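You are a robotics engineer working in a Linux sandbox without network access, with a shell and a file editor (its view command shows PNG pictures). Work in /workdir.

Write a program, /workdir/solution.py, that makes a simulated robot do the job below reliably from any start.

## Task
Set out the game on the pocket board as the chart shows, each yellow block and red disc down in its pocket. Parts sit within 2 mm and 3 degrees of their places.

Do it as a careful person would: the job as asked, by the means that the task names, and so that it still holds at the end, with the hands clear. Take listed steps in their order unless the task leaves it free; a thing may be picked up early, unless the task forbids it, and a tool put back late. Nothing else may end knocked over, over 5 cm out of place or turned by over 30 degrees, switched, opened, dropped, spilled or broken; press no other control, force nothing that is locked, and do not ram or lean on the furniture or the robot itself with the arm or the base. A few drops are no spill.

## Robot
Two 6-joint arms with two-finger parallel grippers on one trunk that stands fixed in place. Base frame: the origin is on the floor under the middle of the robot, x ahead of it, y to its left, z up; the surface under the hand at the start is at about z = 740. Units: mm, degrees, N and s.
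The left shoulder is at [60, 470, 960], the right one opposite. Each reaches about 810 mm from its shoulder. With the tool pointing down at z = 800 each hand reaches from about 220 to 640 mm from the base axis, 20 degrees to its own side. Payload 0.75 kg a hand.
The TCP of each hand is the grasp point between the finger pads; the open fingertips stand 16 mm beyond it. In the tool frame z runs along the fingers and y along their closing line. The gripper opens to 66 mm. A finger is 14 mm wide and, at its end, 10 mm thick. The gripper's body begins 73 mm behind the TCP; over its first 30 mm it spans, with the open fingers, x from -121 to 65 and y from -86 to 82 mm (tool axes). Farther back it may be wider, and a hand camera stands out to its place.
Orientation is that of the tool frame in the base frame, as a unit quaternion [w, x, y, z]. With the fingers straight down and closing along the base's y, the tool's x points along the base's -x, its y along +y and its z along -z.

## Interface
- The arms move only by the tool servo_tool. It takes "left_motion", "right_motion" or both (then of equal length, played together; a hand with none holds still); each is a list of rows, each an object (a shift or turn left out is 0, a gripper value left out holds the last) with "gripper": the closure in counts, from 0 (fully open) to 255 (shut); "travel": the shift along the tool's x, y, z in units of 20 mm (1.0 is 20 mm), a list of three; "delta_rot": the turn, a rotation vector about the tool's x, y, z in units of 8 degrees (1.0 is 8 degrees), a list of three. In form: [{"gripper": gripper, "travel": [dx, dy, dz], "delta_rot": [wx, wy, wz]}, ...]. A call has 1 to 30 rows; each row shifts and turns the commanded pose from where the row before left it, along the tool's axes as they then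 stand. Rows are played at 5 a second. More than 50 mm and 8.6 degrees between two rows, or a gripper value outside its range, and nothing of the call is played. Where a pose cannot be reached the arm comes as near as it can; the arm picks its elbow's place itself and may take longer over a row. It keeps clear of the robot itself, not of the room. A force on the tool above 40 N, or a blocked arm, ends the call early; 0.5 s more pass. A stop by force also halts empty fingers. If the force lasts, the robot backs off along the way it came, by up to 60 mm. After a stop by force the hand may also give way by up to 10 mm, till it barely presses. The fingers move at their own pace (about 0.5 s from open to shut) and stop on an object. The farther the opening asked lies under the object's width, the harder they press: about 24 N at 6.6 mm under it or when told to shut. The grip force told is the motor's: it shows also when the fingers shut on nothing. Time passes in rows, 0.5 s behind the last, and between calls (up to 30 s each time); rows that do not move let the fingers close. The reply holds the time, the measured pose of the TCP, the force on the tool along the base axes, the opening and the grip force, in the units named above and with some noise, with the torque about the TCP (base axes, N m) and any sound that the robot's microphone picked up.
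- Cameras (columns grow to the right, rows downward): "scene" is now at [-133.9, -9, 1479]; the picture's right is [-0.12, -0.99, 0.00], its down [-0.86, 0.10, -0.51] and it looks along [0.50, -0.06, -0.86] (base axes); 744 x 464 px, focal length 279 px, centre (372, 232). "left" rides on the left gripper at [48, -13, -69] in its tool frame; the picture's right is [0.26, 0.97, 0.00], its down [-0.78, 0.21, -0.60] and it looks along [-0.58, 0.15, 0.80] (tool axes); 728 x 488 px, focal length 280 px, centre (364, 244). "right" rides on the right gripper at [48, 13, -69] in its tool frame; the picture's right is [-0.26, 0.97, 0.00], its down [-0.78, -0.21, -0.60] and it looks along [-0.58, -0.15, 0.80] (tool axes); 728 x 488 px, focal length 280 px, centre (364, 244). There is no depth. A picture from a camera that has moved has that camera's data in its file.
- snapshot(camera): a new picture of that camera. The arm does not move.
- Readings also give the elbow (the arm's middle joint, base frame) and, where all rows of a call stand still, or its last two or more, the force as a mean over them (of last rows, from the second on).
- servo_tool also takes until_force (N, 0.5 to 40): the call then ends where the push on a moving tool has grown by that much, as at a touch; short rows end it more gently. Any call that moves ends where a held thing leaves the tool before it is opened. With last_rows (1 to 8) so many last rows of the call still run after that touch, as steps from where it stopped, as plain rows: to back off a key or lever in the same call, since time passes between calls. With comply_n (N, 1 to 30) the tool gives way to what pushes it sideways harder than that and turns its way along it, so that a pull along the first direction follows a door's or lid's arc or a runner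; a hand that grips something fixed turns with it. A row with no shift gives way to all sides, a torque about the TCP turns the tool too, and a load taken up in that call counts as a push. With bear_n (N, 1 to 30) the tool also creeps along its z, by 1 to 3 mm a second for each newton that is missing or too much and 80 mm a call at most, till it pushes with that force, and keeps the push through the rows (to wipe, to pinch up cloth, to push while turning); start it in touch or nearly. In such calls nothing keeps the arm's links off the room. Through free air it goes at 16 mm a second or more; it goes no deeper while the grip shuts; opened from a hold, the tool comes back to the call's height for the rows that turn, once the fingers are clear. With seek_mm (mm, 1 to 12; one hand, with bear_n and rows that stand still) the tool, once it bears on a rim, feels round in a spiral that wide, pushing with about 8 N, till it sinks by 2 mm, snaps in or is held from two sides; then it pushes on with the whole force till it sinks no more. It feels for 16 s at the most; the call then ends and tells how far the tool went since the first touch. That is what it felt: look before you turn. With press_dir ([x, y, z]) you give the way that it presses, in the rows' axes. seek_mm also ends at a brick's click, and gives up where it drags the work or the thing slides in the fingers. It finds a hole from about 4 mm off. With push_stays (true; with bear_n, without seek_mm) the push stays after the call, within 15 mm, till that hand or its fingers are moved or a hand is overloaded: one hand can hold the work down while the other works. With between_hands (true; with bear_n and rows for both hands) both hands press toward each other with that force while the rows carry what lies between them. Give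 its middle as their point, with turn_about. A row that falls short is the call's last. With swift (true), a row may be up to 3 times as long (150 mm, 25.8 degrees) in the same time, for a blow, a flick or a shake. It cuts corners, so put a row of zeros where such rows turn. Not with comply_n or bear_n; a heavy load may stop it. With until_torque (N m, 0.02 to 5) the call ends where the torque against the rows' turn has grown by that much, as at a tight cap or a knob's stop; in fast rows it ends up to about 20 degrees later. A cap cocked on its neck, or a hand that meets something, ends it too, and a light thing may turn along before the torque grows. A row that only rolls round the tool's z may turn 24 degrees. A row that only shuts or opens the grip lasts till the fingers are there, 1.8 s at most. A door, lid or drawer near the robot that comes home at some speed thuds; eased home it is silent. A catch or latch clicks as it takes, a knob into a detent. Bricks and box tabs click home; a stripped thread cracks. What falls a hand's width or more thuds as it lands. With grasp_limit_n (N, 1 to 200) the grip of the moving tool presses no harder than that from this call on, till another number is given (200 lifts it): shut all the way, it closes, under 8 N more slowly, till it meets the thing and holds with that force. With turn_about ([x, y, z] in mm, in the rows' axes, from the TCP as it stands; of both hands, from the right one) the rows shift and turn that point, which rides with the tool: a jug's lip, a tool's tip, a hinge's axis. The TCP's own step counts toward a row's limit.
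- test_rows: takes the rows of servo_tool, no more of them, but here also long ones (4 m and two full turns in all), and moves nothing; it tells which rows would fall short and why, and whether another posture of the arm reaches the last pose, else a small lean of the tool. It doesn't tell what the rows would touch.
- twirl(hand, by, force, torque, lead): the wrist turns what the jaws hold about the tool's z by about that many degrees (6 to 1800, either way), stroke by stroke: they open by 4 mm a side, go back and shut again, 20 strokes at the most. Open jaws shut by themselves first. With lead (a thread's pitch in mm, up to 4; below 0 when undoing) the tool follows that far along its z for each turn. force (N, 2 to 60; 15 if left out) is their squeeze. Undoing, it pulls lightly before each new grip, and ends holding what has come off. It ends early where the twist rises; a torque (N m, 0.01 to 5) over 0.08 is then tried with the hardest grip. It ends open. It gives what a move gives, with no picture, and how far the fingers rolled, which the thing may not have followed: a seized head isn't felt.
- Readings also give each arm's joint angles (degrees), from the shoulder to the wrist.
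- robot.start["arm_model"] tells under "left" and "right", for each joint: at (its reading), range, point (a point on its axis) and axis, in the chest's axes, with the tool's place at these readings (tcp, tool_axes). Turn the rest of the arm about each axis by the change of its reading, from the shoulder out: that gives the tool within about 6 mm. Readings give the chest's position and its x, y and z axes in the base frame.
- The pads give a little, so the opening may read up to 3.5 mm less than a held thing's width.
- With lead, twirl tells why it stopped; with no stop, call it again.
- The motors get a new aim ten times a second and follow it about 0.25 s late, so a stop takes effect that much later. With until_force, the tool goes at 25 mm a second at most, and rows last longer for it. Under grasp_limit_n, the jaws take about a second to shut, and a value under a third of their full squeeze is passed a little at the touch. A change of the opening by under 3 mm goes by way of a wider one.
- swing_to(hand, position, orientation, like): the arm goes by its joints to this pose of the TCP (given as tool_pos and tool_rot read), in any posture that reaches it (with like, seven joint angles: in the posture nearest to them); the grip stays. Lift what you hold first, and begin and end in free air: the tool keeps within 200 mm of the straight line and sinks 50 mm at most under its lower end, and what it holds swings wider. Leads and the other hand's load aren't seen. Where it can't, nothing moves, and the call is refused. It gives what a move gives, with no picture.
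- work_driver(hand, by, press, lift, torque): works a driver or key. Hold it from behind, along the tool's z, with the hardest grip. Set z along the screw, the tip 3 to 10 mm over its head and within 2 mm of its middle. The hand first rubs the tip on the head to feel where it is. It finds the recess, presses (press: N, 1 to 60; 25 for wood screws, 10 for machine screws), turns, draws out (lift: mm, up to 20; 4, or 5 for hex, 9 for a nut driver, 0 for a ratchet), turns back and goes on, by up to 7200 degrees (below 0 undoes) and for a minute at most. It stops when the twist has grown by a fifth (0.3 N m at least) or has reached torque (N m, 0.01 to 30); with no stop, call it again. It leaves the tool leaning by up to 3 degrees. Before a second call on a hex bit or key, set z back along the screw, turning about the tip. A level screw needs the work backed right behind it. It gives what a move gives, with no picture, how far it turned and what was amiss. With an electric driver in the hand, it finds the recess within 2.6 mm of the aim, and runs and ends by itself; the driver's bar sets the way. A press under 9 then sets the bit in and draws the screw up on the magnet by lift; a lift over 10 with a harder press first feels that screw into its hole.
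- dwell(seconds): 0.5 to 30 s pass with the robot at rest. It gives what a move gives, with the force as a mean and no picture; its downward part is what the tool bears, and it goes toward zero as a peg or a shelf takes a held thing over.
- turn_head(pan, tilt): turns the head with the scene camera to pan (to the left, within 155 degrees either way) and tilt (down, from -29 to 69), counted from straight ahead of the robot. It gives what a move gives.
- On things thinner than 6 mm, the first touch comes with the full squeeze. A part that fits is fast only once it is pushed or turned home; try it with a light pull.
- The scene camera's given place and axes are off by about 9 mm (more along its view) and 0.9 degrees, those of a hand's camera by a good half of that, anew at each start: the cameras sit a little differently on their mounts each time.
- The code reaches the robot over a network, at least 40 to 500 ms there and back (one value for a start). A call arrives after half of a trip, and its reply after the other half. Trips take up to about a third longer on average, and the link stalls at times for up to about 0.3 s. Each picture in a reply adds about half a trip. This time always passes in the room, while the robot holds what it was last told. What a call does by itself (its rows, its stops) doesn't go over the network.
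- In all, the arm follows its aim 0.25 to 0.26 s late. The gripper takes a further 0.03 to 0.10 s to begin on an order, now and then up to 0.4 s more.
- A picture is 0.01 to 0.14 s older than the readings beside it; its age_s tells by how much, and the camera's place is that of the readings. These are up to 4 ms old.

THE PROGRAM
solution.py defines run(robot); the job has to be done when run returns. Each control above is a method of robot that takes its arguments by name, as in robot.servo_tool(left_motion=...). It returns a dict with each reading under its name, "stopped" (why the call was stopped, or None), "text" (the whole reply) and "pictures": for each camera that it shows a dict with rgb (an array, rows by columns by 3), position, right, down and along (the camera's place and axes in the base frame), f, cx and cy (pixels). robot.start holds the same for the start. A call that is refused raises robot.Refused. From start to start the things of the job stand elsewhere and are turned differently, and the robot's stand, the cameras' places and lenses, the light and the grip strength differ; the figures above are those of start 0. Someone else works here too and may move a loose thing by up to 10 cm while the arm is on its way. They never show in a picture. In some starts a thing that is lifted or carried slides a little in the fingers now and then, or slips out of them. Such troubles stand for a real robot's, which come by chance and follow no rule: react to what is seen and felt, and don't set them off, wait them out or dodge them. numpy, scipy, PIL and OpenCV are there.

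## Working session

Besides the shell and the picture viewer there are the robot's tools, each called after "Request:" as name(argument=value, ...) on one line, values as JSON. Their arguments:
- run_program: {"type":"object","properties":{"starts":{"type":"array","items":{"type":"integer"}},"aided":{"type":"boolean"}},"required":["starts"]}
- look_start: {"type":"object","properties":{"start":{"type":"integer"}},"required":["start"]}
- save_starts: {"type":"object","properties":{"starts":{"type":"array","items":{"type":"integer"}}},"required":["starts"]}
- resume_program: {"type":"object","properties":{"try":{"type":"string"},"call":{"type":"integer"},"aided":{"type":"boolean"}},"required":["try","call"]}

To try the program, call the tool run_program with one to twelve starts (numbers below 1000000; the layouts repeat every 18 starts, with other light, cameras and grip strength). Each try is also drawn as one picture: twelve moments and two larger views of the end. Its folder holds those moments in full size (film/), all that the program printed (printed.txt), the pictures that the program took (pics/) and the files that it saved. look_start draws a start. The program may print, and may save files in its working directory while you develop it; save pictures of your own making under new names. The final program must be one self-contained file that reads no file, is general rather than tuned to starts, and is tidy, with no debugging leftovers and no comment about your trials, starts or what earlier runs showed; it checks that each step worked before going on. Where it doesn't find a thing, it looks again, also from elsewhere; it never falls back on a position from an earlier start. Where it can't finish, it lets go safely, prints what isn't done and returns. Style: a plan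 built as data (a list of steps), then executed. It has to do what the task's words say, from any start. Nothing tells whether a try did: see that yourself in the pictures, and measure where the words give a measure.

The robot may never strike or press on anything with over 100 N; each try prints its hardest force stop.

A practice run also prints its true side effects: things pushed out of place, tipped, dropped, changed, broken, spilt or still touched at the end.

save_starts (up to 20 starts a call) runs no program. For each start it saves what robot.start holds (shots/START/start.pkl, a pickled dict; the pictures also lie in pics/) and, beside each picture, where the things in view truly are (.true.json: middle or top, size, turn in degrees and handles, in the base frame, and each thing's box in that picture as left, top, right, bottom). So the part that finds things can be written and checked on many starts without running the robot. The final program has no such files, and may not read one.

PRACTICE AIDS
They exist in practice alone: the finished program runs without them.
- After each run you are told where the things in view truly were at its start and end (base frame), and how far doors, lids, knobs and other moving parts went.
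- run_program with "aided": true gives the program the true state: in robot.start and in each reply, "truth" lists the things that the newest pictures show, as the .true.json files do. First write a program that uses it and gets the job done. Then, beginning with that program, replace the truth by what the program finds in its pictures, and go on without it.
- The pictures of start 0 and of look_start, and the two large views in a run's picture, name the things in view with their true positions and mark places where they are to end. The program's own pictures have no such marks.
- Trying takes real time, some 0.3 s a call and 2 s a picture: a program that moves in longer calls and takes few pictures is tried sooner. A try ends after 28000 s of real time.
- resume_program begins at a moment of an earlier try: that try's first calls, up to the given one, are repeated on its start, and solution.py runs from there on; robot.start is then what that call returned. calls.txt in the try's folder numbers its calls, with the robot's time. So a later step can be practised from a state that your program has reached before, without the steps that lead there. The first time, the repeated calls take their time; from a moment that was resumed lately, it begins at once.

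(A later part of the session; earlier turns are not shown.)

```bash
cd /workdir; cat parts/c_*.py parts/d_*.py
```

```text
# ---------------------------------------------------------------- shapes

class Solid:
    """A convex body."""

    def __init__(self, corners):
        self.corners = np.asarray(corners, float)
        self.planes = np.unique(ConvexHull(self.corners).equations.round(5), axis=0)

    def cuts(self, eye, points, grow=0.0, beyond=False):
        """Whether the solid lies on the way from the eye to each point (with beyond: anywhere on that ray)."""
        outside = self.planes[:, :3] @ eye + self.planes[:, 3] - grow
        rate = (points - eye) @ self.planes[:, :3].T
        at = -outside / np.where(rate == 0, 1e-9, rate)
        enter = np.where(rate < 0, at, 0).max(1)
        leave = np.where(rate >= 0, at, np.inf).min(1)
        return enter < np.minimum(leave, np.inf if beyond else 1)

    def distance(self, points):
        return (points @ self.planes[:, :3].T + self.planes[:, 3]).max(-1)


class Prism(Solid):
    """An upright prism, with points along its edges and the two faces that meet at each."""

    def __init__(self, outline, bottom, top):
        outline = np.asarray(outline, float)
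        super().__init__([(x, y, z) for z in (bottom, top) for x, y in outline])
        up, samples = np.array([0, 0, 1.0]), []
        ring = np.c_[outline, np.zeros(len(outline))]
        sides = np.cross(np.roll(ring, -1, 0) - ring, up)
        sides /= norm(sides, axis=1)[:, None]
        for k, (a, b) in enumerate(zip(ring, np.roll(ring, -1, 0))):
            for start, end, faces in ((a + top * up, b + top * up, (sides[k], up)),
                                      (a + bottom * up, b + bottom * up, (sides[k], -up)),
                                      (a + bottom * up, a + top * up, (sides[k], sides[k - 1]))):
                count = int(norm(end - start) / 1.2) + 1
                samples += [(start + (end - start) * (i + 0.5) / count, (end - start) / norm(end - start), *faces)
                            for i in range(count)]
        self.points, self.tangents, self.first, self.second = np.swapaxes(np.array(samples), 0, 1)


class Studs(Solid):
    """The hull of a brick's studs. Its edges show only where they touch the top of a stud."""

    def __init__(self, rows, columns, bottom):
        half, up, samples = 4 * np.array([rows, columns]) - 1.6, np.array([0, 0, 1.0]), []
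        super().__init__(list(product((-half[0], half[0]), (-half[1], half[1]), (bottom, bottom + 1.7))))
        for axis, side in product((0, 1), (-1, 1)):
            along, out = np.eye(3)[axis], side * np.eye(3)[1 - axis]
            samples += [((stud + aside) * along + half[1 - axis] * out + (bottom + 1.7) * up, along, out, up)
                        for stud in np.arange(2.4 - half[axis], half[axis], 8) for aside in (-0.4, 0, 0.4)]
        self.points, self.tangents, self.first, self.second = np.swapaxes(np.array(samples), 0, 1)


def box(half_x, half_y, bottom, top):
    return Prism([(half_x, half_y), (-half_x, half_y), (-half_x, -half_y), (half_x, -half_y)], bottom, top)


def cylinder(radius, bottom, top, sides):
    angles = np.arange(sides) * 2 * np.pi / sides
    return Prism(radius * np.c_[np.cos(angles), np.sin(angles)], bottom, top)


@dataclass(eq=False)
class Kind:
    """A sort of piece. Its origin is the middle of its underside."""
    name: str
    colour: str
    parts: list
    studs: list
    hull: list
    height: float
    mouth: float    # height of its pocket's rim
    seat: float     # height of its pocket's floor
    widths: tuple   # its width between the fingers, for each of the evenly spaced headings it can be held at
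    tips: float     # height of the fingertips over its underside when it is held
    tolerance: float  # how far off its pocket's middle it may be before it is lowered
    halo: float     # up to what share of its colour the things next to it reflect
    swell: tuple    # by how many pixels its outline looks too large, and the deviation of that
    stances: list   # the poses in which it can rest on a level surface


DISC = Kind("red disc", "red", parts=[cylinder(24.5, 0, 12, 64)], studs=[], hull=[cylinder(24.8, 0, 12, 20)],
            height=12.0, mouth=BOARD_TOP, seat=9.0, widths=(49.0,) * 24, tips=5.0, tolerance=1.2,
            halo=0.45, swell=(0.15, 0.1),
            stances=[np.eye(4), shift(z=12) @ turn(0, np.radians(30)), shift(0, 6, 24.5) @ turn(0, np.pi / 2)])
BLOCK = Kind("yellow block", "yellow", parts=[box(15.9, 15.9, 0, 9.6), box(15.9, 7.9, 9.6, 38.4)],
             studs=[box(14.4, 14.4, 9.6, 11.3), Studs(4, 2, 38.4)],
             hull=[box(15.9, 15.9, 0, 11.3), box(15.9, 7.9, 0, 40.1)],
             height=38.4, mouth=9.0, seat=4.0, widths=(15.8, 31.8) * 2, tips=15.5, tolerance=0.75,
             halo=0.2, swell=(-0.1, 0.1),
             stances=[np.eye(4), shift(0, 19, 15.9) @ turn(0, np.pi / 2) @ turn(2, np.pi / 2),
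                      shift(0, 19, 17.9) @ turn(0, np.radians(105.5)), shift(z=40.1) @ turn(0, np.pi)])
KINDS = (DISC, BLOCK)
UNKNOWN_SHAPE = cylinder(30, 0, 42, 12)
BOARD_SHAPE = box(BOARD_HALF, BOARD_HALF, 0, BOARD_TOP)
BOARD_CORE = box(BOARD_HALF, BOARD_HALF, 0, BOARD_TOP - 1.5)
ROBOT_STAND = Solid(list(product((-400, 192), (-700, 700), (0, 833))))


def seat_pose(kind, cell):
    return shift(PITCH * cell[0], PITCH * cell[1], kind.seat)


def over_board(pose):
    return abs(pose[:2, 3]).max() < BOARD_HALF


@dataclass(eq=False)
class Piece:
    """A piece, or a patch of its colour that may be one. It is known while its measured pose is trusted."""
    kind: Kind
    pose: np.ndarray
    known: bool = False
    promise: float = 1.0    # 1 once a hand's camera has measured it

    @property
    def middle(self):
        return apply(self.pose, np.array([0, 0, self.kind.height / 2]))

    @property
    def supported(self):
        lowest = min(apply(self.pose, part.corners)[:, 2].min() for part in self.kind.parts)
        return -4 < lowest < (30 if over_board(self.pose) else 10)

    @property
    def toppled(self):
        return tilt_of(self.pose) > np.radians(14)

    def gap_to(self, point):
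        return norm(self.middle[:2] - point[:2])

    def solids(self):
        return [(solid, self.pose) for solid in self.kind.parts + self.kind.studs]

    def hull(self):
        return [(solid, self.pose) for solid in (self.kind.hull if self.promise == 1 else [UNKNOWN_SHAPE])]

    def sits_in(self, cell):
        off = inv(seat_pose(self.kind, cell)) @ self.pose
        square = self.kind is DISC or abs(wrapped(yaw_of(off), np.pi / 2)) < np.radians(3)
        return square and norm(off[:2, 3]) < 2 and abs(off[2, 3]) < 2 and tilt_of(off) < np.radians(3.5)


FINGER_SECTIONS = np.array([(0, -0.8, 8.8, 1.8), (30, -11.7, 14.7, 15.2), (48, -18.3, 22.0, 30.0), (70, -26.0, 27.0, 42.0)])


def finger_solids(side):
    """A finger in tool axes, with its pad at y = 0, from sections (height over the tip, x from, x to, thickness)."""
    rings = [[(x, side * y, 16 - h) for x in (back, front) for y in (-0.25 + 0.06 * h, thick)]
             for h, back, front, thick in FINGER_SECTIONS]
    return [Solid(a + b) for a, b in zip(rings, rings[1:])]


FINGERS = {side: finger_solids(side) for side in (-1, 1)}


def fingers_at(tool, opening):
    return [(solid, tool @ shift(y=side * opening / 2)) for side in FINGERS for solid in FINGERS[side]]


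def finger_points():
    """Points round the left finger, whose tip is blunter than it looks."""
    points = []
    for h in (0, 6, 12, 20, 28, 38, 48):
        back, front, thick = (np.interp(h, FINGER_SECTIONS[:, 0], FINGER_SECTIONS[:, k]) for k in (1, 2, 3))
        points += product(np.linspace(min(back, -3), max(front, 11), 3), (0, max(thick, 10)), [16 - h])
    return np.array(points)


FINGER_POINTS = finger_points()
BODY_POINTS = np.array([*product((48, 66), (-38, -13, 13, 38), (-68, -100)),
                        *product((-35, 0, 35), np.linspace(-86, 86, 9), [-68]),
                        *product((-60, -90, -121), (-30, 0, 30), [-73]),
                        *product((-50, 50), (-50, 0, 50), (-130, -190))], float)


def gripper_points(tools, openings):
    """Points of the fingers and of the gripper's body, for many tool poses at once."""
    left = FINGER_POINTS + np.multiply.outer(openings, [0, 0.5, 0])[..., None, :]
    return apply(tools, np.concatenate([left, left * [1, -1, 1]], -2)), apply(tools, BODY_POINTS)

# ---------------------------------------------------------------- pictures

NUDGES = np.array([to_pose(six) for six in 1e-4 * np.eye(7, 6)])


def bilinear(image, pixels, border=cv2.BORDER_REPLICATE):
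    """The image's values at a two-dimensional array of pixels."""
    if not pixels.size:
        return np.zeros(pixels.shape[:-1])
    return cv2.remap(image, pixels.astype(np.float32), None, cv2.INTER_LINEAR, borderMode=border)


class View:
    """A picture, the pose of its camera and the fingers that stand in front of it."""

    def __init__(self, picture, pose, fingers=()):
        self.rgb = picture["rgb"].astype(np.float32)
        self.focal = picture["f"]
        self.centre = np.array([picture["cx"], picture["cy"]]) - 0.5
        self.pose = pose
        self.fingers = [(solid, inv(pose) @ place) for solid, place in fingers]
        self.grey = cv2.GaussianBlur(self.rgb.mean(2), (0, 0), 0.8)

    @property
    def eye(self):
        return self.pose[:3, 3]

    @cached_property
    def colours(self):
        """How red, yellow and blue each pixel is. Grey, which most of the picture is taken to be, gives zero."""
        rgb = cv2.GaussianBlur(self.rgb, (0, 0), 0.7)
        sample = rgb[::4, ::4].reshape(-1, 3)
        sample = np.vstack([sample[(sample.min(1) > 45) & (sample.max(1) < 245)], np.ones(3, np.float32)])
        cast = np.median(sample / sample.mean(1, keepdims=True), 0) - 1
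        r, g, b = np.moveaxis(rgb / (1 + cast * np.clip((255 - rgb.min(2, keepdims=True)) / 25, 0, 1)), -1, 0)
        return {"red": r - g - 2 * np.maximum(g - b - 0.25 * (r - b), 0),
                "yellow": np.minimum(r, g) - b - np.maximum(r - g - 0.3 * (r - b), 0),
                "blue": b - r}

    def purity(self, colour):
        """Like colours, but much the same in light and shade."""
        return np.maximum(self.colours[colour], 0) / (1.3 * self.grey + 60)

    def sample(self, image, points):
        return bilinear(image, self.project(points), cv2.BORDER_CONSTANT)

    def project(self, points):
        local = apply(inv(self.pose), points)
        return local[..., :2] / np.maximum(local[..., 2:], 1.0) * self.focal + self.centre

    def inside(self, pixels, border=0):
        return ((pixels >= border) & (pixels <= np.array(self.grey.shape[::-1]) - 1 - border)).all(-1)

    def ground(self, pixels, height):
        """Where the rays through these pixels meet a level plane."""
        flat = (np.asarray(pixels, float) - self.centre) / self.focal
        rays = np.concatenate([flat, np.ones_like(flat[..., :1])], -1) @ self.pose[:3, :3].T
        return self.eye + rays * (height - self.eye[2]) / np.minimum(rays[..., 2:], -1e-3)

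    def blockers(self, solids=()):
        return [(solid, self.pose @ place) for solid, place in self.fingers] + list(solids)

    def hidden(self, points, solids=(), grow=1.0):
        out = np.zeros(len(points), bool)
        for solid, place in self.blockers(solids):
            back = inv(place)
            out |= solid.cuts(apply(back, self.eye), apply(back, points), grow)
        return out

    def cover(self, solids):
        """Mask of the pixels that these solids cover."""
        mask = np.zeros(self.grey.shape, np.uint8)
        for solid, place in solids:
            pixels = np.clip(self.project(apply(place, solid.corners)), -2e4, 2e4)
            cv2.fillConvexPoly(mask, cv2.convexHull(np.round(pixels * 8).astype(np.int32)), 1, shift=3)
        return mask


@dataclass
class Fit:
    """A pose fitted to edges: how many edge points were looked for, how many agree, and how firmly they fix it.

    For a piece, match tells how well it covers the patch of its colour (1 if exactly), and coloured what share of it
    shows colour that no other piece accounts for.
    """
    pose: np.ndarray
    sought: int = 0
    agreeing: int = 0
    information: np.ndarray = field(default_factory=lambda: np.zeros((6, 6)))
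    match: float = 0.0
    coloured: float = 0.0

    @property
    def share(self):
        return self.agreeing / max(self.sought, 1)

    @property
    def merit(self):
        return self.share + 3 * self.match - 2

    @property
    def convincing(self):
        return self.agreeing > 30 and self.merit > 0.9 and self.coloured > 0.1


def find_edges(view, image, edges, pose, radius, steepness):
    """Looks across each edge of a body, radius pixels far, for the place where the image falls off most steeply.

    Edges are points, tangents and the directions in which the image falls; a crease has none and may fall either way.
    Gives the points, the pixels found for them, their normals there, which are creases, and what each is worth.
    """
    points, tangents, falling = edges[:, view.inside(view.project(apply(pose, edges[0])), radius + 2)]
    pixels, ahead, aside = (view.project(apply(pose, points + 0.05 * d)) for d in (0, tangents, falling))
    normals, creases = (ahead - pixels)[:, ::-1] * [-1, 1], ~falling.any(1)
    lengths = norm(normals, axis=1) + 1e-12
    normals *= (np.where(((aside - pixels) * normals).sum(1) < 0, -1, 1) / lengths)[:, None]
    steps = np.arange(-radius - 1, radius + 1.1, 0.5)
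    profiles = bilinear(image, pixels + steps[:, None, None] * normals)
    falls = np.where(creases, abs(profiles[:-2] - profiles[2:]), profiles[:-2] - profiles[2:])
    peaks = (falls[1:-1] >= falls[:-2]) & (falls[1:-1] >= falls[2:]) & (falls[1:-1] > steepness)
    best = (peaks * falls[1:-1] * (1 - 0.5 * (steps[2:-2, None] / radius) ** 2)).argmax(0)
    before, peak, after = (falls[best + k, np.arange(len(best))] for k in range(3))
    offsets = steps[best + 2] + 0.25 * np.clip((before - after) / np.minimum(before - 2 * peak + after, -1e-6), -1, 1)
    return points, pixels + normals * offsets[:, None], normals, creases, peaks.any(0) * np.minimum(lengths / 0.15, 1)


def fit_edges(targets, start, deviations, radii, swell, pivot=np.eye(4), guess=None):
    """Fits a body's pose, from the guess on, to targets(pose): a list of (view, image, edges, least steepness).

    The pose is held near start by the deviations, which count about the pivot. swell is the shift of all
    outlines in pixels that the camera's blur is expected to cause, with its deviation.
    """
    fit, bias = Fit(start if guess is None else guess), swell[0]
    prior = np.diag(1 / np.r_[deviations, swell[1]] ** 2)
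    for radius in radii:
        found = [(view, *find_edges(view, image, edges, fit.pose, radius, steepness))
                 for view, image, edges, steepness in targets(fit.pose)]
        creases, worth = (np.concatenate([entry[k] for entry in found]) for k in (-2, -1))
        scale = max(0.35, radius / 5)
        for _ in range(4):
            nudged = fit.pose @ pivot @ NUDGES @ inv(pivot)
            misses = bias * ~creases + np.hstack([((view.project(apply(nudged, points)) - pixels) * normals).sum(-1)
                                                  for view, points, pixels, normals, _, _ in found])
            slopes = np.c_[(misses[:6] - misses[6]).T / 1e-4, ~creases]
            weights = worth / (1 + (misses[6] / scale) ** 2) / (2 * scale) ** 2
            information = slopes.T @ (slopes * weights[:, None])
            away = np.r_[to_six(inv(start @ pivot) @ fit.pose @ pivot), bias - swell[0]]
            step = -np.linalg.solve(information + prior, slopes.T @ (weights * misses[6]) + prior @ away)
            fit.pose, bias = fit.pose @ pivot @ to_pose(step) @ inv(pivot), bias + step[6]
        fit = Fit(fit.pose, len(worth), int(((worth > 0) & (abs(misses[6]) < 1)).sum()), information[:6, :6])
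    return fit


# ---------------------------------------------------------------- the board

def checker_edges():
    """Points on the edges between dark and light cells, and between dark cells and the frame."""
    samples = []
    for (i, j), (di, dj) in product(CELLS, ((1, 0), (-1, 0), (0, 1), (0, -1))):
        if (i + j) % 2 == 0:
            out, along = np.array([di, dj, 0.0]), np.array([-dj, di, 0.0])
            middle = np.array([i * PITCH, j * PITCH, BOARD_TOP]) + out * PITCH / 2
            samples += [(middle + along * s, along, -out) for s in np.linspace(-28, 28, 29)]
    return np.swapaxes(np.array(samples), 0, 1)


CHECKER_EDGES = checker_edges()


def search_board(view, span, degrees, solids=()):
    """Matches the checker pattern within span of where it is expected. Gives the correlation and the pose."""
    def correlate(image, template):
        return cv2.matchTemplate(image, template, cv2.TM_CCORR)

    free = 1 - cv2.dilate(view.cover(view.blockers(solids)), np.ones((15, 15), np.uint8)).astype(np.float32)
    parity = np.round(np.arange(-92, 93, 2.0) / PITCH) % 2
    pattern = np.where(parity[:, None] == parity, -1, 1).astype(np.float32)
    axis = np.arange(-92 - span, 93 + span, 2.0)
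    plane = np.stack(np.broadcast_arrays(axis[:, None], axis, BOARD_TOP), -1)
    best = (-1.0, np.eye(4))
    for yaw in np.radians(np.arange(-degrees, degrees + 1, 2)):
        turned = apply(turn(2, yaw), plane)
        known = (view.sample(free, turned) > 0.99).astype(np.float32)
        grey = (view.sample(view.grey, turned) - 128) * known
        count = correlate(known, pattern ** 2) + 1
        total, marks = correlate(grey, pattern ** 2), correlate(known, pattern)
        variance = np.maximum(correlate(grey ** 2, pattern ** 2) - total ** 2 / count, 100 * count)
        score = (correlate(grey, pattern) - total * marks / count) / np.sqrt(variance * np.maximum(count - marks ** 2 / count, 1))
        score *= np.clip(count / pattern.size, 0, 1) ** 0.25
        i, j = np.unravel_index(score.argmax(), score.shape)
        if score[i, j] > best[0]:
            best = (score[i, j], turn(2, yaw) @ shift(2 * i - span, 2 * j - span))
    return best


def fit_board(view, start, deviations, radii, solids=()):
    def targets(pose):
        return [(view, view.grey, CHECKER_EDGES[:, ~view.hidden(apply(pose, CHECKER_EDGES[0]), solids, 1.5)], 8.0)]

    return fit_edges(targets, start, deviations, radii, (0.35, 0.3))
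```

```bash
cd /workdir; cat parts/e_*.py parts/f_*.py
```

```text
# ---------------------------------------------------------------- hand-eye calibration

def hand_pose(heading, lean, sideways=0.0):
    """Fingers down, the camera on the side away from the heading, and the tips leaning toward the heading."""
    return turn(2, heading) @ turn(0, sideways) @ turn(1, np.pi - lean)


VIEW_TURNS = hand_pose(*np.radians(list(product(range(0, 360, 15), range(-30, 46, 15), (0, -15, 15)))).T)


class Hand(Arm):
    """An arm that learns from pictures of the board where its fingers and its camera truly are."""

    def __init__(self, robot, side):
        super().__init__(robot, side)
        self.given_mount = inv(self.chain.forward(self.q)) @ camera_pose(robot.start["pictures"][side])
        self.mount = self.given_mount
        self.sightings = []
        self.load, self.grip, self.grip_width = None, np.eye(4), 0.0
        self.parked = False

    @property
    def shoulder(self):
        return apply(self.base, self.chain.shoulder)

    def carried(self):
        return self.tool() @ self.grip

    def holds(self):
        return -4.5 < self.opening - self.grip_width < 2.5

    def check_load(self):
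        if not self.holds():
            raise Trouble(f"a {self.load.kind.name} has slipped from the fingers")

    def reach_down(self, grasp):
        """Lowers the open fingers round a piece, slowly and in stages, so that a touch ends it early."""
        for height, step in ((34, 8), (16, 5), (0.5, 4)):
            self.move(shift(z=height) @ grasp, step, free=False)
            miss = self.tool()[:3, 3] - grasp[:3, 3] - [0, 0, height]
            note("reach", height, miss, self.force)  # DEV
            if miss[2] > 5 and self.force[2] > 8 or norm(miss[:2]) > 6:
                raise Trouble("the fingers did not get down round a piece")
        for _ in range(4):
            if self.tool()[2, 3] > grasp[2, 3] + 1.4:
                self.nudge([0, 0, -1.5])
            elif self.tool()[2, 3] < grasp[2, 3] - 2.3:
                self.move(shift(z=10) @ grasp, 4, free=False)
                self.move(shift(z=2) @ grasp, 3, free=False)
        note("reach", self.tool()[:3, 3] - grasp[:3, 3], self.force)  # DEV

    def look(self):
        picture = self.robot.snapshot(camera=self.side)["pictures"][self.side]
        keep("view", side=self.side, pose=self.tool() @ self.mount, tool=self.tool(), opening=self.opening, grip=self.grip, f=picture["f"])  # DEV
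        return View(picture, self.tool() @ self.mount, fingers_at(self.tool(), self.opening))

    def look_near_board(self, solids):
        """Takes a picture and corrects the arm's model for the present posture by what shows of the board."""
        view = self.look()
        fit = fit_board(view, np.eye(4), spread(1.5, 0.4), (5, 3, 2, 2), solids)
        note("board", fit.sought, fit.agreeing, to_six(fit.pose) / spread(1, 1))  # DEV
        if fit.agreeing > 50 and fit.share > 0.5:
            view.pose, self.local = inv(fit.pose) @ view.pose, inv(fit.pose) @ self.local
        return view

    def sight_board(self):
        """Looks for the board and, if it shows well, refits the arm's model. Gives the view, or None."""
        view = self.look()
        score, pose = search_board(view, 60, 10)
        fit = fit_board(view, pose, spread(20, 6), (14, 8, 4, 2, 2))
        note("sight", self.side, "%.2f" % score, fit.sought, fit.agreeing, to_six(fit.pose) / spread(1, 1))  # DEV
        if score < 0.4 or fit.agreeing < 200 or fit.share < 0.6:
            return None
        view.pose = inv(fit.pose) @ view.pose
        covariance = inv(fit.information) + np.diag(spread(0.2, 0.06) ** 2)
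        self.sightings.append((self.q, view.pose, np.linalg.cholesky(inv(covariance)).T))
        self.refit()
        return view

    def refit(self):
        """Least squares for the arm's stand, its joints' zeros and the camera's mount."""
        joints, cameras, weights = map(np.array, zip(*self.sightings))
        stand = self.base @ shift(*self.chain.shoulder)
        if len(joints) == 1:
            self.first_stand = stand
        deviations = np.r_[spread(30, 1.5), np.radians([1, 1.5, 1.5, 3, 3, 3]), spread(6, 0.4)]

        def model(x):
            x = x * deviations
            base = self.first_stand @ to_pose(x[:6]) @ shift(*-self.chain.shoulder)
            return base, x[6:12], shift(*x[12:15]) @ self.given_mount @ to_pose(np.r_[0, 0, 0, x[15:]])

        def misses(x):
            base, offsets, mount = model(x)
            boards = to_six(base @ self.chain.forward(joints + offsets) @ mount @ inv(cameras))
            return np.r_[(weights @ boards[..., None]).ravel(), x]

        result = least_squares(misses, np.zeros(18), loss="soft_l1", f_scale=2.0)
        self.base, self.offsets, self.mount = model(result.x)

    def aimed_at(self, point, distance):
        """Tool poses within reach from which the camera sees the point clear of the fingers."""
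        poses = VIEW_TURNS.copy()
        poses[:, :3, 3] = point - poses[:, :3, :3] @ apply(self.mount, distance * np.array([0, -0.37, 0.93]))
        return poses[self.margin(poses) > 6]

    def least_alike(self, poses, postures):
        """The pose whose joint angles differ most from all these postures."""
        gaps = norm((self.joints(poses)[:, None] - postures) * [1, 1, 1, 1, 1, 0.3], axis=-1)
        return poses[gaps.min(1).argmax()]

# ---------------------------------------------------------------- pieces in pictures

def spot_patches(view, kind, explained=()):
    """Places where a patch of the kind's colour and size shows beside the explained solids, as (strength, point)."""
    step, scale = 3.0, 15.0
    plane = np.stack(np.meshgrid(np.arange(-330, 460, step), np.arange(-540, 540, step), kind.height / 2,
                                 indexing="ij"), -1)[:, :, 0]
    open_to_view = 1 - cv2.dilate(view.cover(explained), np.ones((7, 7), np.uint8))
    shown = view.sample(np.minimum(view.purity(kind.colour), 0.25) * 4 * open_to_view, plane)
    smooth = cv2.GaussianBlur(shown, (0, 0), scale / step)
    xx, xy, yy = (cv2.Sobel(smooth, -1, *order, scale=-(scale / step) ** 2 / 4) for order in ((2, 0), (1, 1), (0, 2)))
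    bump = (xx + yy) / 2 - np.hypot((xx - yy) / 2, xy)
    peaks = (bump == maximum_filter(bump, 21)) & (bump > 0.05)
    return sorted(zip(bump[peaks], plane[peaks]), key=lambda patch: -patch[0])


class Sight:
    """What one view shows of a kind of piece. Other pieces may stand in the way, and glare may wash a face white."""

    def __init__(self, view, kind, others):
        self.view, self.kind, self.others = view, kind, others
        self.colour = view.colours[kind.colour]
        share = self.colour / cv2.dilate(np.maximum(self.colour, 1), np.ones((13, 13), np.uint8))
        self.shown = np.clip(np.minimum(view.purity(kind.colour) * 14 - 0.8, 6 * (share - kind.halo)), -0.8, 1)
        bright = np.clip((view.grey - 170) / 55, 0, 1)
        self.glare = cv2.GaussianBlur(bright * (self.shown < 0.7), (0, 0), 1.5)
        alike = view.cover(view.blockers((solid, place) for solid, place in others if solid in kind.parts + kind.studs))
        washed = cv2.morphologyEx(bright, cv2.MORPH_CLOSE, np.ones((7, 7), np.uint8))
        doubt = np.where(view.cover(view.blockers(others)), 0.15, 1 - 0.9 * washed)
        self.evidence = (self.shown * np.where(self.shown > 0, 1 - cv2.dilate(alike, np.ones((3, 3), np.uint8)), doubt)
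                         ).astype(np.float32)

    def edges(self, pose):
        """The piece's outline where it shows its colour, its outline in glare, and the creases round its top faces."""
        view, kind = self.view, self.kind
        eye, found = apply(inv(pose), view.eye), []
        for part in kind.parts + kind.studs[1:]:
            rays = part.points - eye
            facing = [(rays * faces).sum(1) < 0 for faces in (part.first, part.second)]
            outline = facing[0] != facing[1]
            wanted = outline | (facing[0] & facing[1] & (part.second[:, 2] > 0.5) & (part in kind.parts))
            points, outline, outward = part.points[wanted], outline[wanted], (part.first + part.second)[wanted]
            near, clear = points + 0.3 * outward * [1, 1, 0], np.ones(len(points), bool)
            for other in kind.parts + kind.studs:
                if other is not part:
                    clear &= ~np.where(outline, other.cuts(eye, near, 0.1, beyond=True), other.cuts(eye, near, 0.1))
            found.append(np.array([points, part.tangents[wanted], outward * outline[:, None]])[:, clear])
        edges = np.concatenate(found, 1)
        edges = edges[:, ~view.hidden(apply(pose, edges[0]), [*self.others, (BOARD_CORE, np.eye(4))])]
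        outline, washed = edges[2].any(1), view.sample(self.glare, apply(pose, edges[0] - 1.5 * edges[2])[None])[0] > 0.4
        return edges[:, outline & ~washed], edges[:, outline & washed], edges[:, ~outline]

    def rough_targets(self, pose):
        return [(self.view, self.shown, self.edges(pose)[0], 0.08)]

    def fine_targets(self, pose):
        coloured, washed, creases = self.edges(pose)
        return [(self.view, self.colour, np.hstack([coloured, creases]), 2.5), (self.view, self.view.grey, washed, 4.0)]

    def pixel(self, pose):
        """How many mm a pixel spans at the piece."""
        return norm(Piece(self.kind, pose).middle - self.view.eye) / self.view.focal

    def covered(self, pose, shifts):
        """How much evidence the piece covers for each of a grid of small shifts."""
        piece = Piece(self.kind, pose)
        mask = self.view.cover(piece.solids())
        x, y, w, h = cv2.boundingRect(mask)
        moves = np.clip(self.view.project(piece.middle + shifts) - self.view.project(piece.middle), -150, 150)
        pad = int(abs(moves).max()) + 1
        if not w:
            return np.zeros(shifts.shape[:2])
        window = np.pad(self.evidence, pad)[y:y + h + 2 * pad, x:x + w + 2 * pad]
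        return bilinear(cv2.matchTemplate(window, mask[y:y + h, x:x + w].astype(np.float32), cv2.TM_CCORR), moves + pad)

    def tally(self, pose):
        """The evidence against the piece's lying so, that for it, and the piece's size in pixels."""
        mask = self.view.cover(Piece(self.kind, pose).solids())
        inner, near, far = (cv2.dilate(mask, np.ones((size, size), np.uint8)) > 0
                            for size in (1, 5, 5 + int(8 / self.pixel(pose))))
        inside, around = self.evidence[inner], self.evidence[far & ~near]
        return np.maximum(-inside, 0).sum() + np.maximum(around, 0).sum(), np.maximum(inside, 0).sum(), inside.size + 1


class Finder:
    """Fits a piece to one view, or to several at once."""

    def __init__(self, views, kind, others):
        self.kind, self.sights = kind, [Sight(view, kind, others) for view in views]

    def slide(self, pose, span):
        """Slides the piece level, by span at most, till it covers the most evidence. Gives that sum and the pose."""
        steps = np.linspace(-span, span, 41)
        shifts = np.stack(np.broadcast_arrays(steps[:, None], steps, 0), -1)
        sums = sum(sight.covered(pose, shifts) for sight in self.sights)
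        return sums.max(), shift(*shifts.reshape(-1, 3)[sums.argmax()]) @ pose

    def settle(self, start, pivot, deviations, guess=None):
        """Fits the piece, first to the patches of its colour and then to the finer edges, and rates the fit."""
        radii = np.round(np.array([5, 4, 3, 2, 1.2]) / self.sights[0].pixel(start)).clip(2)
        rough = fit_edges(lambda pose: [target for sight in self.sights for target in sight.rough_targets(pose)],
                          start, deviations, radii, (0.5, 0.2), pivot, guess)
        fit = fit_edges(lambda pose: [target for sight in self.sights for target in sight.fine_targets(pose)],
                        start, deviations, (2, 1.5, 1.5), self.kind.swell, pivot, rough.pose)
        flaws, support, size = np.sum([sight.tally(fit.pose) for sight in self.sights], 0)
        fit.match, fit.coloured = 1 - flaws / (support + 0.1 * size), support / size
        return fit

    def confirm(self, pose):
        """Gives the refined pose of a piece that still lies as it was measured, else None."""
        middle = shift(z=self.kind.height / 2)
        fit = self.settle(pose, middle, spread(0.5, 0.3))
        note("confirm", fit.sought, "%.2f %.2f" % (fit.share, fit.match), to_six(inv(pose) @ fit.pose) / spread(1, 1))  # DEV
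        return fit.pose if fit.match > 0.6 and norm(((fit.pose - pose) @ middle)[:3, 3]) < 4 else None

    def held(self, tool, grip):
        """Fits the piece between the fingers, where it may have slid and swivelled."""
        pivot = inv(grip) @ shift(3, 0, 10)
        starts = tool @ grip @ pivot @ turn(1, np.radians([0, -9, 9, -20, 20, -33, 33])) @ inv(pivot)
        fits = [self.settle(start, pivot, spread((4, 1, 3), (0.7, 5, 0.7)), self.slide(start, 10)[1]) for start in starts]
        firm = self.settle(starts[0], pivot, spread((1.5, 0.7, 1), (0.4, 0.7, 0.5)))
        return max([firm, *fits], key=lambda fit: fit.merit - (fit is not firm) * (0.1 + 0.4 * tilt_of(inv(starts[0]) @ fit.pose)))

    def starts(self, near, stance):
        """Rough poses in this stance for the piece near a point: those where it can rest flat, and all."""
        kind, upright = self.kind, tilt_of(stance) == 0
        yaws = np.radians(range(0, 180 if upright else 360, 180 if upright and kind is DISC else 12))
        for span in (30, 8):
            on_board = over_board(shift(*near))
            heights = (kind.mouth - 2, DISC.seat + DISC.height) if on_board else (0,)
            matches = [self.slide(shift(*near[:2], z) @ turn(2, yaw) @ stance, span) for yaw, z in product(yaws, heights)]
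            poses = [pose for _, pose in sorted(matches, key=lambda match: -match[0])]
            near = Piece(kind, poses[0]).middle
        rough = poses[:1] + [pose for pose in poses if abs(np.trace(inv(poses[0]) @ pose) - 2) < 1][:1]
        if not on_board:
            return rough, rough
        seat = seat_pose(kind, np.round(near[:2] / PITCH))
        seats = [seat @ turn(2, yaw) for yaw in (0, np.pi / 2)[:len(yaws)] if upright]
        perches = [pose @ shift(z=3) @ turn(axis, side * np.radians(8)) for pose in seats for axis in (0, 1) for side in (-1, 1)]
        return seats, perches + rough

    def locate(self, near):
        """Fits the piece that lies near this point. Gives None if there is none.

        A piece is taken to rest flat and upright, unless it fits clearly better in another stance or leaning.
        """
        free_yaw = 8 if self.kind is BLOCK else 0.01
        flat, leaning = (spread((4, 4, 0.8), (0.7, 0.7, free_yaw)), 0.0), (spread(8, (10, 10, free_yaw)), 0.08)
        best, merit = None, 0.0
        for stance in self.kind.stances:
            pivot = shift(z=self.kind.height / 2) @ inv(stance) @ shift(*stance[:3, 3])
            resting, every = self.starts(near, stance)
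            for start, (deviations, handicap) in [*product(resting, [flat]), *product(every, [leaning])]:
                fit, handicap = self.settle(start, pivot, deviations), handicap + 0.1 * (tilt_of(stance) > 0)
                if fit.convincing and fit.merit - handicap > merit and Piece(self.kind, fit.pose).supported:
                    best, merit = fit, fit.merit - handicap
            if merit > 1.45:
                break
        note("locate", self.kind.colour, *([near, "none"] if best is None else [Piece(self.kind, best.pose).middle - [0, 0, self.kind.height / 2], "tilt %.1f yaw %.1f n %d col %.2f share %.2f match %.2f handicap %.2f" % (np.degrees(tilt_of(best.pose)), np.degrees(yaw_of(best.pose)), len(self.sights), best.coloured, best.share, best.match, best.merit - merit)]))  # DEV
        return best


# ---------------------------------------------------------------- the chart

CHART_HEIGHT = 92.0
CHART_SHAPE = Solid([(x, y, z) for y in (-205, 115) for x, z in ((-115, 0), (-115, 8), (120, 0), (120, 108))])


def quarter_turned(cells, turns):
    return np.round(np.asarray(cells) @ turn(2, turns * np.pi / 2)[:2, :2].T, 6)


def stripe_turns(view, frame):
    """Quarter turns from the near side of a 3 by 3 grid to the side that bears the blue stripe."""
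    near_side = np.stack(np.meshgrid(np.linspace(-1.8, -1.5, 7), np.linspace(-0.8, 0.8, 9)), -1)
    return int(np.argmax([view.sample(view.colours["blue"], quarter_turned(near_side, turns) @ frame[:2] + frame[2])
                          .max(1).mean() for turns in range(4)]))


def read_chart(view):
    """Finds the grid of nine red and yellow marks. Gives the kind for each cell and the chart's pose, or None."""
    kinds, pixels = [], np.zeros((0, 2))
    for kind in KINDS:
        _, _, stats, middles = cv2.connectedComponentsWithStats((view.purity(kind.colour) > 0.2).astype(np.uint8))
        marks = middles[1:][stats[1:, cv2.CC_STAT_AREA] > 25]
        kinds, pixels = kinds + [kind] * len(marks), np.vstack([pixels, marks])
    points, grid = view.ground(pixels, CHART_HEIGHT / 2), np.c_[CELLS, np.ones(9)]
    for middle in points if len(points) >= 9 else ():
        nine = np.argsort(norm(points - middle, axis=1))[:9]
        rows = nine[np.argsort(points[nine, 0])].reshape(3, 3)
        order = np.take_along_axis(rows, np.argsort(points[rows, 1]), 1).ravel()
        frame = np.linalg.lstsq(grid, points[order], rcond=None)[0]
        if abs(grid @ frame - points[order]).max() < 0.15 * norm(frame[1]) and not over_board(shift(*middle)):
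            turns = stripe_turns(view, np.array([[PITCH, 0, 0], [0, PITCH, 0], [0, 0, BOARD_TOP]])) - stripe_turns(view, frame)
            cells = quarter_turned(CELLS, turns).astype(int).tolist()
            pose = shift(*points[order[4], :2]) @ turn(2, np.arctan2(-frame[1, 0], frame[1, 1]))
            return {tuple(cell): kinds[k] for cell, k in zip(cells, order)}, pose
    return None
```

```bash
cd /workdir; cat parts/g_*.py
```

```text
# ---------------------------------------------------------------- holds and room

# Styles of holding an upright piece: lean and skew in degrees, and how many mm short of its axis the pads stay.
PLAIN_STYLES = [(lean, 0, 0) for lean in (-20, -10, 0, 10, 20, 28, 35, 41, 47, 52)]
FAR_STYLES = [(52, side * skew, short) for side in (-1, 1) for skew, short in ((8, 3), (14, 3), (14, 8))]
STYLES = {DISC: PLAIN_STYLES, BLOCK: PLAIN_STYLES + FAR_STYLES}
PAD = np.array(list(product(np.linspace(-3, 11, 8), [0], np.linspace(-10, 16, 27))))
PAD_MIDDLE = shift(4, 0, 10)
LANDING_TURNS = hand_pose(*np.radians(list(product(range(0, 360, 30), range(-40, 53, 4)))).T)
TRAVEL_HEIGHT = 88.0
PICK_PLAY, RELEASE_PLAY = 16.0, 9.0


def headings_of(kind):
    return turn(2, np.linspace(0, 2 * np.pi, len(kind.widths), endpoint=False))


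def upright_holds(kind):
    """Tool poses in a piece's frame by heading and style, and how awkward each is."""
    holds = []
    for lean, skew, short in STYLES[kind]:
        leaning = hand_pose(0, np.radians(lean))
        pad = apply(leaning, PAD)
        lowest = pad[:, 2].min()
        tips = max(kind.tips, min(lean / 2 - 1, kind.height - 13))
        touching = pad[pad[:, 2] < lowest + min(kind.height - tips, 16)]
        holds.append(turn(2, np.radians(skew)) @ shift(-touching[:, 0].mean() - short, 0, tips - lowest) @ leaning)
    return headings_of(kind)[:, None] @ np.array(holds), abs(np.array(STYLES[kind]))[:, 1:].sum(1) / 4


def toppled_holds(kind, leans=range(-180, 180, 6), shorts=(0, 0.5, 1)):
    """Like upright_holds, but from all round. The fingers cannot get at a block's narrow part past its foot."""
    leans, shorts = np.array(list(product(leans, shorts))).T
    tools = hand_pose(0, np.radians(leans)) @ inv(PAD_MIDDLE)
    tools[:, :3, 3] -= min(kind.height / 3, 8) * shorts[:, None] * tools[:, :3, 2]
    narrow = np.array(kind.widths)[:, None] < max(kind.widths)
    return (headings_of(kind)[:, None] @ shift(z=0.66 * kind.height) @ tools,
            np.where(narrow & (abs(leans) > 90), np.inf, 8 * shorts ** 2))


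UPRIGHT_HOLDS = {kind: upright_holds(kind) for kind in KINDS}
TOPPLED_HOLDS = {kind: toppled_holds(kind) for kind in KINDS}
RIGHTING_HOLDS = toppled_holds(BLOCK, (-60, -54, 66, 72), [0])[0].reshape(-1, 4, 4)


def grip_after_closing(piece, tool):
    """The piece's pose in the tool's frame once the pads have centred it and turned it square to themselves."""
    grip = inv(tool) @ piece.pose
    middle = shift(z=piece.kind.height / 2)
    closing = grip[1, :3] * [1, 1, 0]
    if piece.kind is BLOCK:
        closing[abs(closing).argmin()] = 0
    closing /= norm(closing)
    grip = grip @ middle @ to_pose(np.r_[0, 0, 0, np.cross(closing, grip[1, :3])])
    grip[1, 3] = 0
    return grip @ inv(middle)


def lifted(tools, height=TRAVEL_HEIGHT):
    out = tools.copy()
    out[..., 2, 3] = np.maximum(out[..., 2, 3], height)
    return out


def hover_of(tools):
    """Poses from which the camera sees what the fingers are about to take."""
    return lifted(tools @ shift(z=-60))


def openings_for(piece):
    """How far the fingers open, for each heading, to go down round a piece."""
    return np.minimum(np.array(piece.kind.widths) + (RELEASE_PLAY if over_board(piece.pose) or piece.toppled else PICK_PLAY), FULL_OPENING)


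def clearance(points, obstacles):
    """The least distance, up to 40 mm, from each set of points to the obstacles."""
    gaps = np.full(points.shape[:-1], 40.0)
    for solid, place in obstacles:
        local = apply(inv(place), points)
        near = ((local > solid.corners.min(0) - 40) & (local < solid.corners.max(0) + 40)).all(-1)
        gaps[near] = np.minimum(gaps[near], solid.distance(local[near]))
    return gaps.min(-1)


@dataclass
class Table:
    """What is known of the things on the table, and the tool poses at which something has gone wrong."""
    wanted: dict = field(default_factory=dict)
    fixtures: list = field(default_factory=list)
    pieces: list = field(default_factory=list)
    failures: list = field(default_factory=list)

    def obstacles(self, but=None, board=True):
        hulls = [solid for piece in self.pieces if piece is not but for solid in piece.hull()]
        return self.fixtures + hulls + [(BOARD_SHAPE, np.eye(4))] * board

    def outlines(self, but=None):
        return [solid for piece in self.pieces if piece.promise == 1 and piece is not but for solid in piece.solids()]

    def is_placed(self, piece):
        return any(kind is piece.kind and piece.sits_in(cell) for cell, kind in self.wanted.items())

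    def is_astray(self, piece):
        return over_board(piece.pose) and not self.is_placed(piece)

    def loose_pieces(self):
        return [piece for piece in self.pieces if piece.known and not self.is_placed(piece)]

    def open_cells(self):
        return [cell for cell, kind in self.wanted.items()
                if not any(piece.known and piece.kind is kind and piece.sits_in(cell) for piece in self.pieces)]

    def lacking(self, kind):
        """How many pieces of this kind are still to be found."""
        return list(self.wanted.values()).count(kind) - sum(piece.known and piece.kind is kind for piece in self.pieces)

    def report(self):
        if not self.wanted:
            return "Not done: the board and the chart were not found, so no piece is set out."
        gaps = [f"{self.wanted[i, j].name} in the {ROWS[i]} row, {COLUMNS[j]}" for i, j in self.open_cells()]
        return "Not done: " + "; ".join(gaps) + "." if gaps else "The game is set out."

    def room(self, tools, opening, but=None):
        """Clearance of a gripper that moves above the things."""
        return clearance(np.concatenate(gripper_points(tools, opening), -2), self.obstacles(but))

    def rate(self, hand, tools, openings, piece, place):
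        """Costs of the tool poses that hold the piece at this place; infinite where there is no reach or no room."""
        margin = np.min([hand.margin(poses) for poses in (tools, lifted(tools), hover_of(tools))], 0)
        usable, costs = (margin > 1) & (abs(tools[..., 2, 1]) < 0.25), np.full(margin.shape, np.inf)
        tools, floor = tools[usable], BOARD_TOP if over_board(place) else 0
        fingers, body = gripper_points(tools, np.broadcast_to(openings, margin.shape)[usable])
        obstacles = self.obstacles(piece, board=not floor)
        gaps = np.min([clearance(fingers, obstacles), clearance(body, obstacles) - 3, body[..., 2].min(-1) - floor], 0)
        fits = (gaps > 1.5) & (fingers[..., 2].min(-1) > floor)
        leans = np.degrees(np.arcsin(tools[:, 2, 0]))
        failures = sum(norm(tools - failed, axis=1) @ [1, 1, 1, 0.01] < 0.8 for failed in self.failures)
        costs[usable] = (((leans + 8) / 15) ** 2 + np.maximum(40 / margin[usable] - 2.5, 0) + 10 * failures
                         + np.where(fits, (np.maximum(11 - gaps, 0) / 2.5) ** 2, np.inf))
        return costs

    def grasps(self, hand, piece, place=None):
        """Tool poses by heading and style, and their costs, for taking the piece or for putting it at a place."""
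        kind = piece.kind
        there = piece if place is None else Piece(kind, place)
        holds, strain = TOPPLED_HOLDS[kind] if there.toppled else UPRIGHT_HOLDS[kind]
        frame = there.pose
        if not there.toppled:
            height = there.middle[2] - kind.height / 2
            if over_board(frame):
                height, strain = max(height, BOARD_TOP + 2 - kind.tips), 20 * strain
            frame = shift(*there.middle[:2], height) @ turn(2, yaw_of(frame))
        openings = openings_for(piece) if place is None else np.array(kind.widths) + RELEASE_PLAY
        return frame @ holds, strain + self.rate(hand, frame @ holds, openings[:, None], piece, there.pose)

    def style_costs(self, hand, piece, place=None):
        if place is not None and any(other.gap_to(place[:3, 3]) < 52 for other in self.pieces if other is not piece):
            return np.full(len(STYLES[piece.kind]), np.inf)
        return self.grasps(hand, piece, place)[1].min(0)

    def free_spots(self, piece, distance):
        """Clear places on the table beside the board, those of least distance(point) first."""
        points = np.array(list(product(range(-125, 241, 25), range(-225, 276, 25), [1.0])))
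        points = points[clearance(points[:, None], self.obstacles(piece)) >= 40]
        return [shift(*point[:2]) for point in sorted(points, key=distance)
                if all(other.gap_to(point) > 75 for other in self.pieces if other is not piece)]

    def landing(self, hand, piece, grip, width):
        """The best pose, with its cost, in which to set a held piece down beside the board.

        If the hand cannot lean far enough to stand it up, it is laid so that a fresh hold can do that.
        """
        kind, best = piece.kind, (np.inf, None)
        poses = LANDING_TURNS @ grip
        poses[:, :3, 3] = -poses[:, :3, 2] * kind.height / 2
        poses[:, 2, 3] -= apply(poses, np.vstack([solid.corners for solid in kind.hull]))[..., 2].min(1)
        tilts = np.degrees(tilt_of(poses))
        lying = abs(tilts - np.degrees(tilt_of(BLOCK.stances[2 if width > 20 else 1]))) < 3
        stance = np.select([tilts < 25, lying, tilts > 175], [(tilts / 7) ** 2, 50, 150], np.inf)
        poses, lying, stance = poses[stance < np.inf], lying[stance < np.inf], stance[stance < np.inf]
        for spot in self.free_spots(piece, lambda point: abs(norm((point - hand.shoulder)[:2]) - 470))[:48:3]:
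            costs = stance + self.rate(hand, spot @ poses @ inv(grip), width + RELEASE_PLAY, piece, spot)
            again = lying & (costs < best[0])
            next_holds = (spot @ poses[again])[:, None] @ RIGHTING_HOLDS
            costs[again] += self.rate(hand, next_holds, width + PICK_PLAY, piece, spot).min(1)
            if len(costs) and costs.min() < best[0]:
                best = (costs.min(), spot @ poses[costs.argmin()])
        return best

    def holds_toward(self, hand, piece, place):
        """Like grasps, with the cost of going on to the place; or, with no place, of setting the piece aside."""
        tools, costs = self.grasps(hand, piece)
        if place is not None:
            return tools, costs + self.style_costs(hand, piece, place)
        onward = np.full(costs.shape, np.inf)
        for hold in zip(*np.unravel_index(np.argsort(costs, axis=None)[:64], costs.shape)):
            if costs[hold] < np.inf:
                grip = grip_after_closing(piece, tools[hold])
                onward[hold] = self.landing(hand, piece, grip, piece.kind.widths[hold[0]])[0]
        return tools, costs + onward


# ---------------------------------------------------------------- the plan

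RELAY_COST = 25.0


def plan_relay(table, hands, piece, target):
    """Two carries by way of a free spot, for a piece that no hand can take straight to its target."""
    picks = [table.style_costs(hand, piece) for hand in hands]
    places = [table.style_costs(hand, piece, target) for hand in hands]
    spots = table.free_spots(piece, lambda point: max(norm(point - hand.shoulder) for hand in hands))[:24:2]
    best, carries = np.inf, []
    for spot, yaw in product(spots, np.radians([0, 45] if piece.kind is BLOCK else [0])):
        spot = spot @ turn(2, yaw)
        there = [table.style_costs(hand, piece, spot) for hand in hands]
        first, second = np.add(picks, there).min(1), np.add(there, places).min(1)
        if first.min() + second.min() < best:
            best = first.min() + second.min()
            carries = [(hands[first.argmin()], spot), (hands[second.argmin()], target)]
    return best, carries


def plan_next(table, hands):
    """The next piece to be placed and its carries as (hand, place): discs before blocks, far cells before near."""
    loose = [piece for piece in table.loose_pieces() if not piece.toppled]
    cells = sorted(table.open_cells(), key=lambda cell: (KINDS.index(table.wanted[cell]), -cell[0]))
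    targets = [seat_pose(table.wanted[cell], cell) for cell in cells]
    picks = [[table.style_costs(hand, piece) for hand in hands] for piece in loose]
    costs = np.full((len(cells), len(loose), len(hands)), np.inf)
    ranks = np.full(costs.shape[:2], 1e6)
    for (i, cell), (j, piece) in product(enumerate(cells), enumerate(loose)):
        if piece.kind is table.wanted[cell]:
            costs[i, j] = np.add(picks[j], [table.style_costs(hand, piece, targets[i]) for hand in hands]).min(1)
            relayed = RELAY_COST + min(np.min(picks[j]), 100)
            ranks[i, j] = min(costs[i, j].min(), relayed) + piece.gap_to(targets[i][:3, 3]) / 200
    for i, j in zip(*linear_sum_assignment(ranks)):
        best, carries = costs[i, j].min(), [(hands[costs[i, j].argmin()], targets[i])]
        if best > RELAY_COST and loose[j].kind is table.wanted[cells[i]]:
            relay, two = plan_relay(table, hands, loose[j], targets[i])
            best, carries = (relay, two) if relay + RELAY_COST / 2 < best else (best, carries)
        if best < np.inf:
            note("next", loose[j].kind.colour, loose[j].pose[:2, 3], cells[i], "%.1f" % best, [(hand.side, place[:2, 3]) for hand, place in carries])  # DEV
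            return loose[j], carries
    return None, []


def plan_carries(table, hands):
    """The steps that fill the open cells, worked out on a copy of the table."""
    originals = {replace(piece): piece for piece in table.pieces}
    trial, steps = replace(table, pieces=list(originals)), []
    while True:
        piece, carries = plan_next(trial, hands)
        if piece is None:
            return steps
        for hand, place in carries:
            steps += [("pick", hand, originals[piece], place),
                      ("insert" if over_board(place) else "set_down", hand, place),
                      ("check", hand, originals[piece])]
            piece.pose = place


def plan_setting_aside(table, hands, pieces):
    """The steps that take the first of these pieces that can be got at to a free spot, upright if possible."""
    for piece in pieces:
        costs = [table.holds_toward(hand, piece, None)[1].min() for hand in hands]
        note("aside", piece.kind.colour, piece.middle, costs)  # DEV
        if min(costs) < np.inf:
            hand = hands[np.argmin(costs)]
            return [("pick", hand, piece, None), ("set_aside", hand), ("check", hand, piece)]
    return []


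def plan_work(table, hands):
    """Toppled pieces are stood up first. If nothing can be placed, pieces are moved to where they are handier."""
    loose = sorted(table.loose_pieces(), key=lambda piece: not over_board(piece.pose))
    return (plan_setting_aside(table, hands, [piece for piece in loose if piece.toppled])
            or plan_carries(table, hands)
            or plan_setting_aside(table, hands, loose if table.open_cells() else []))
```

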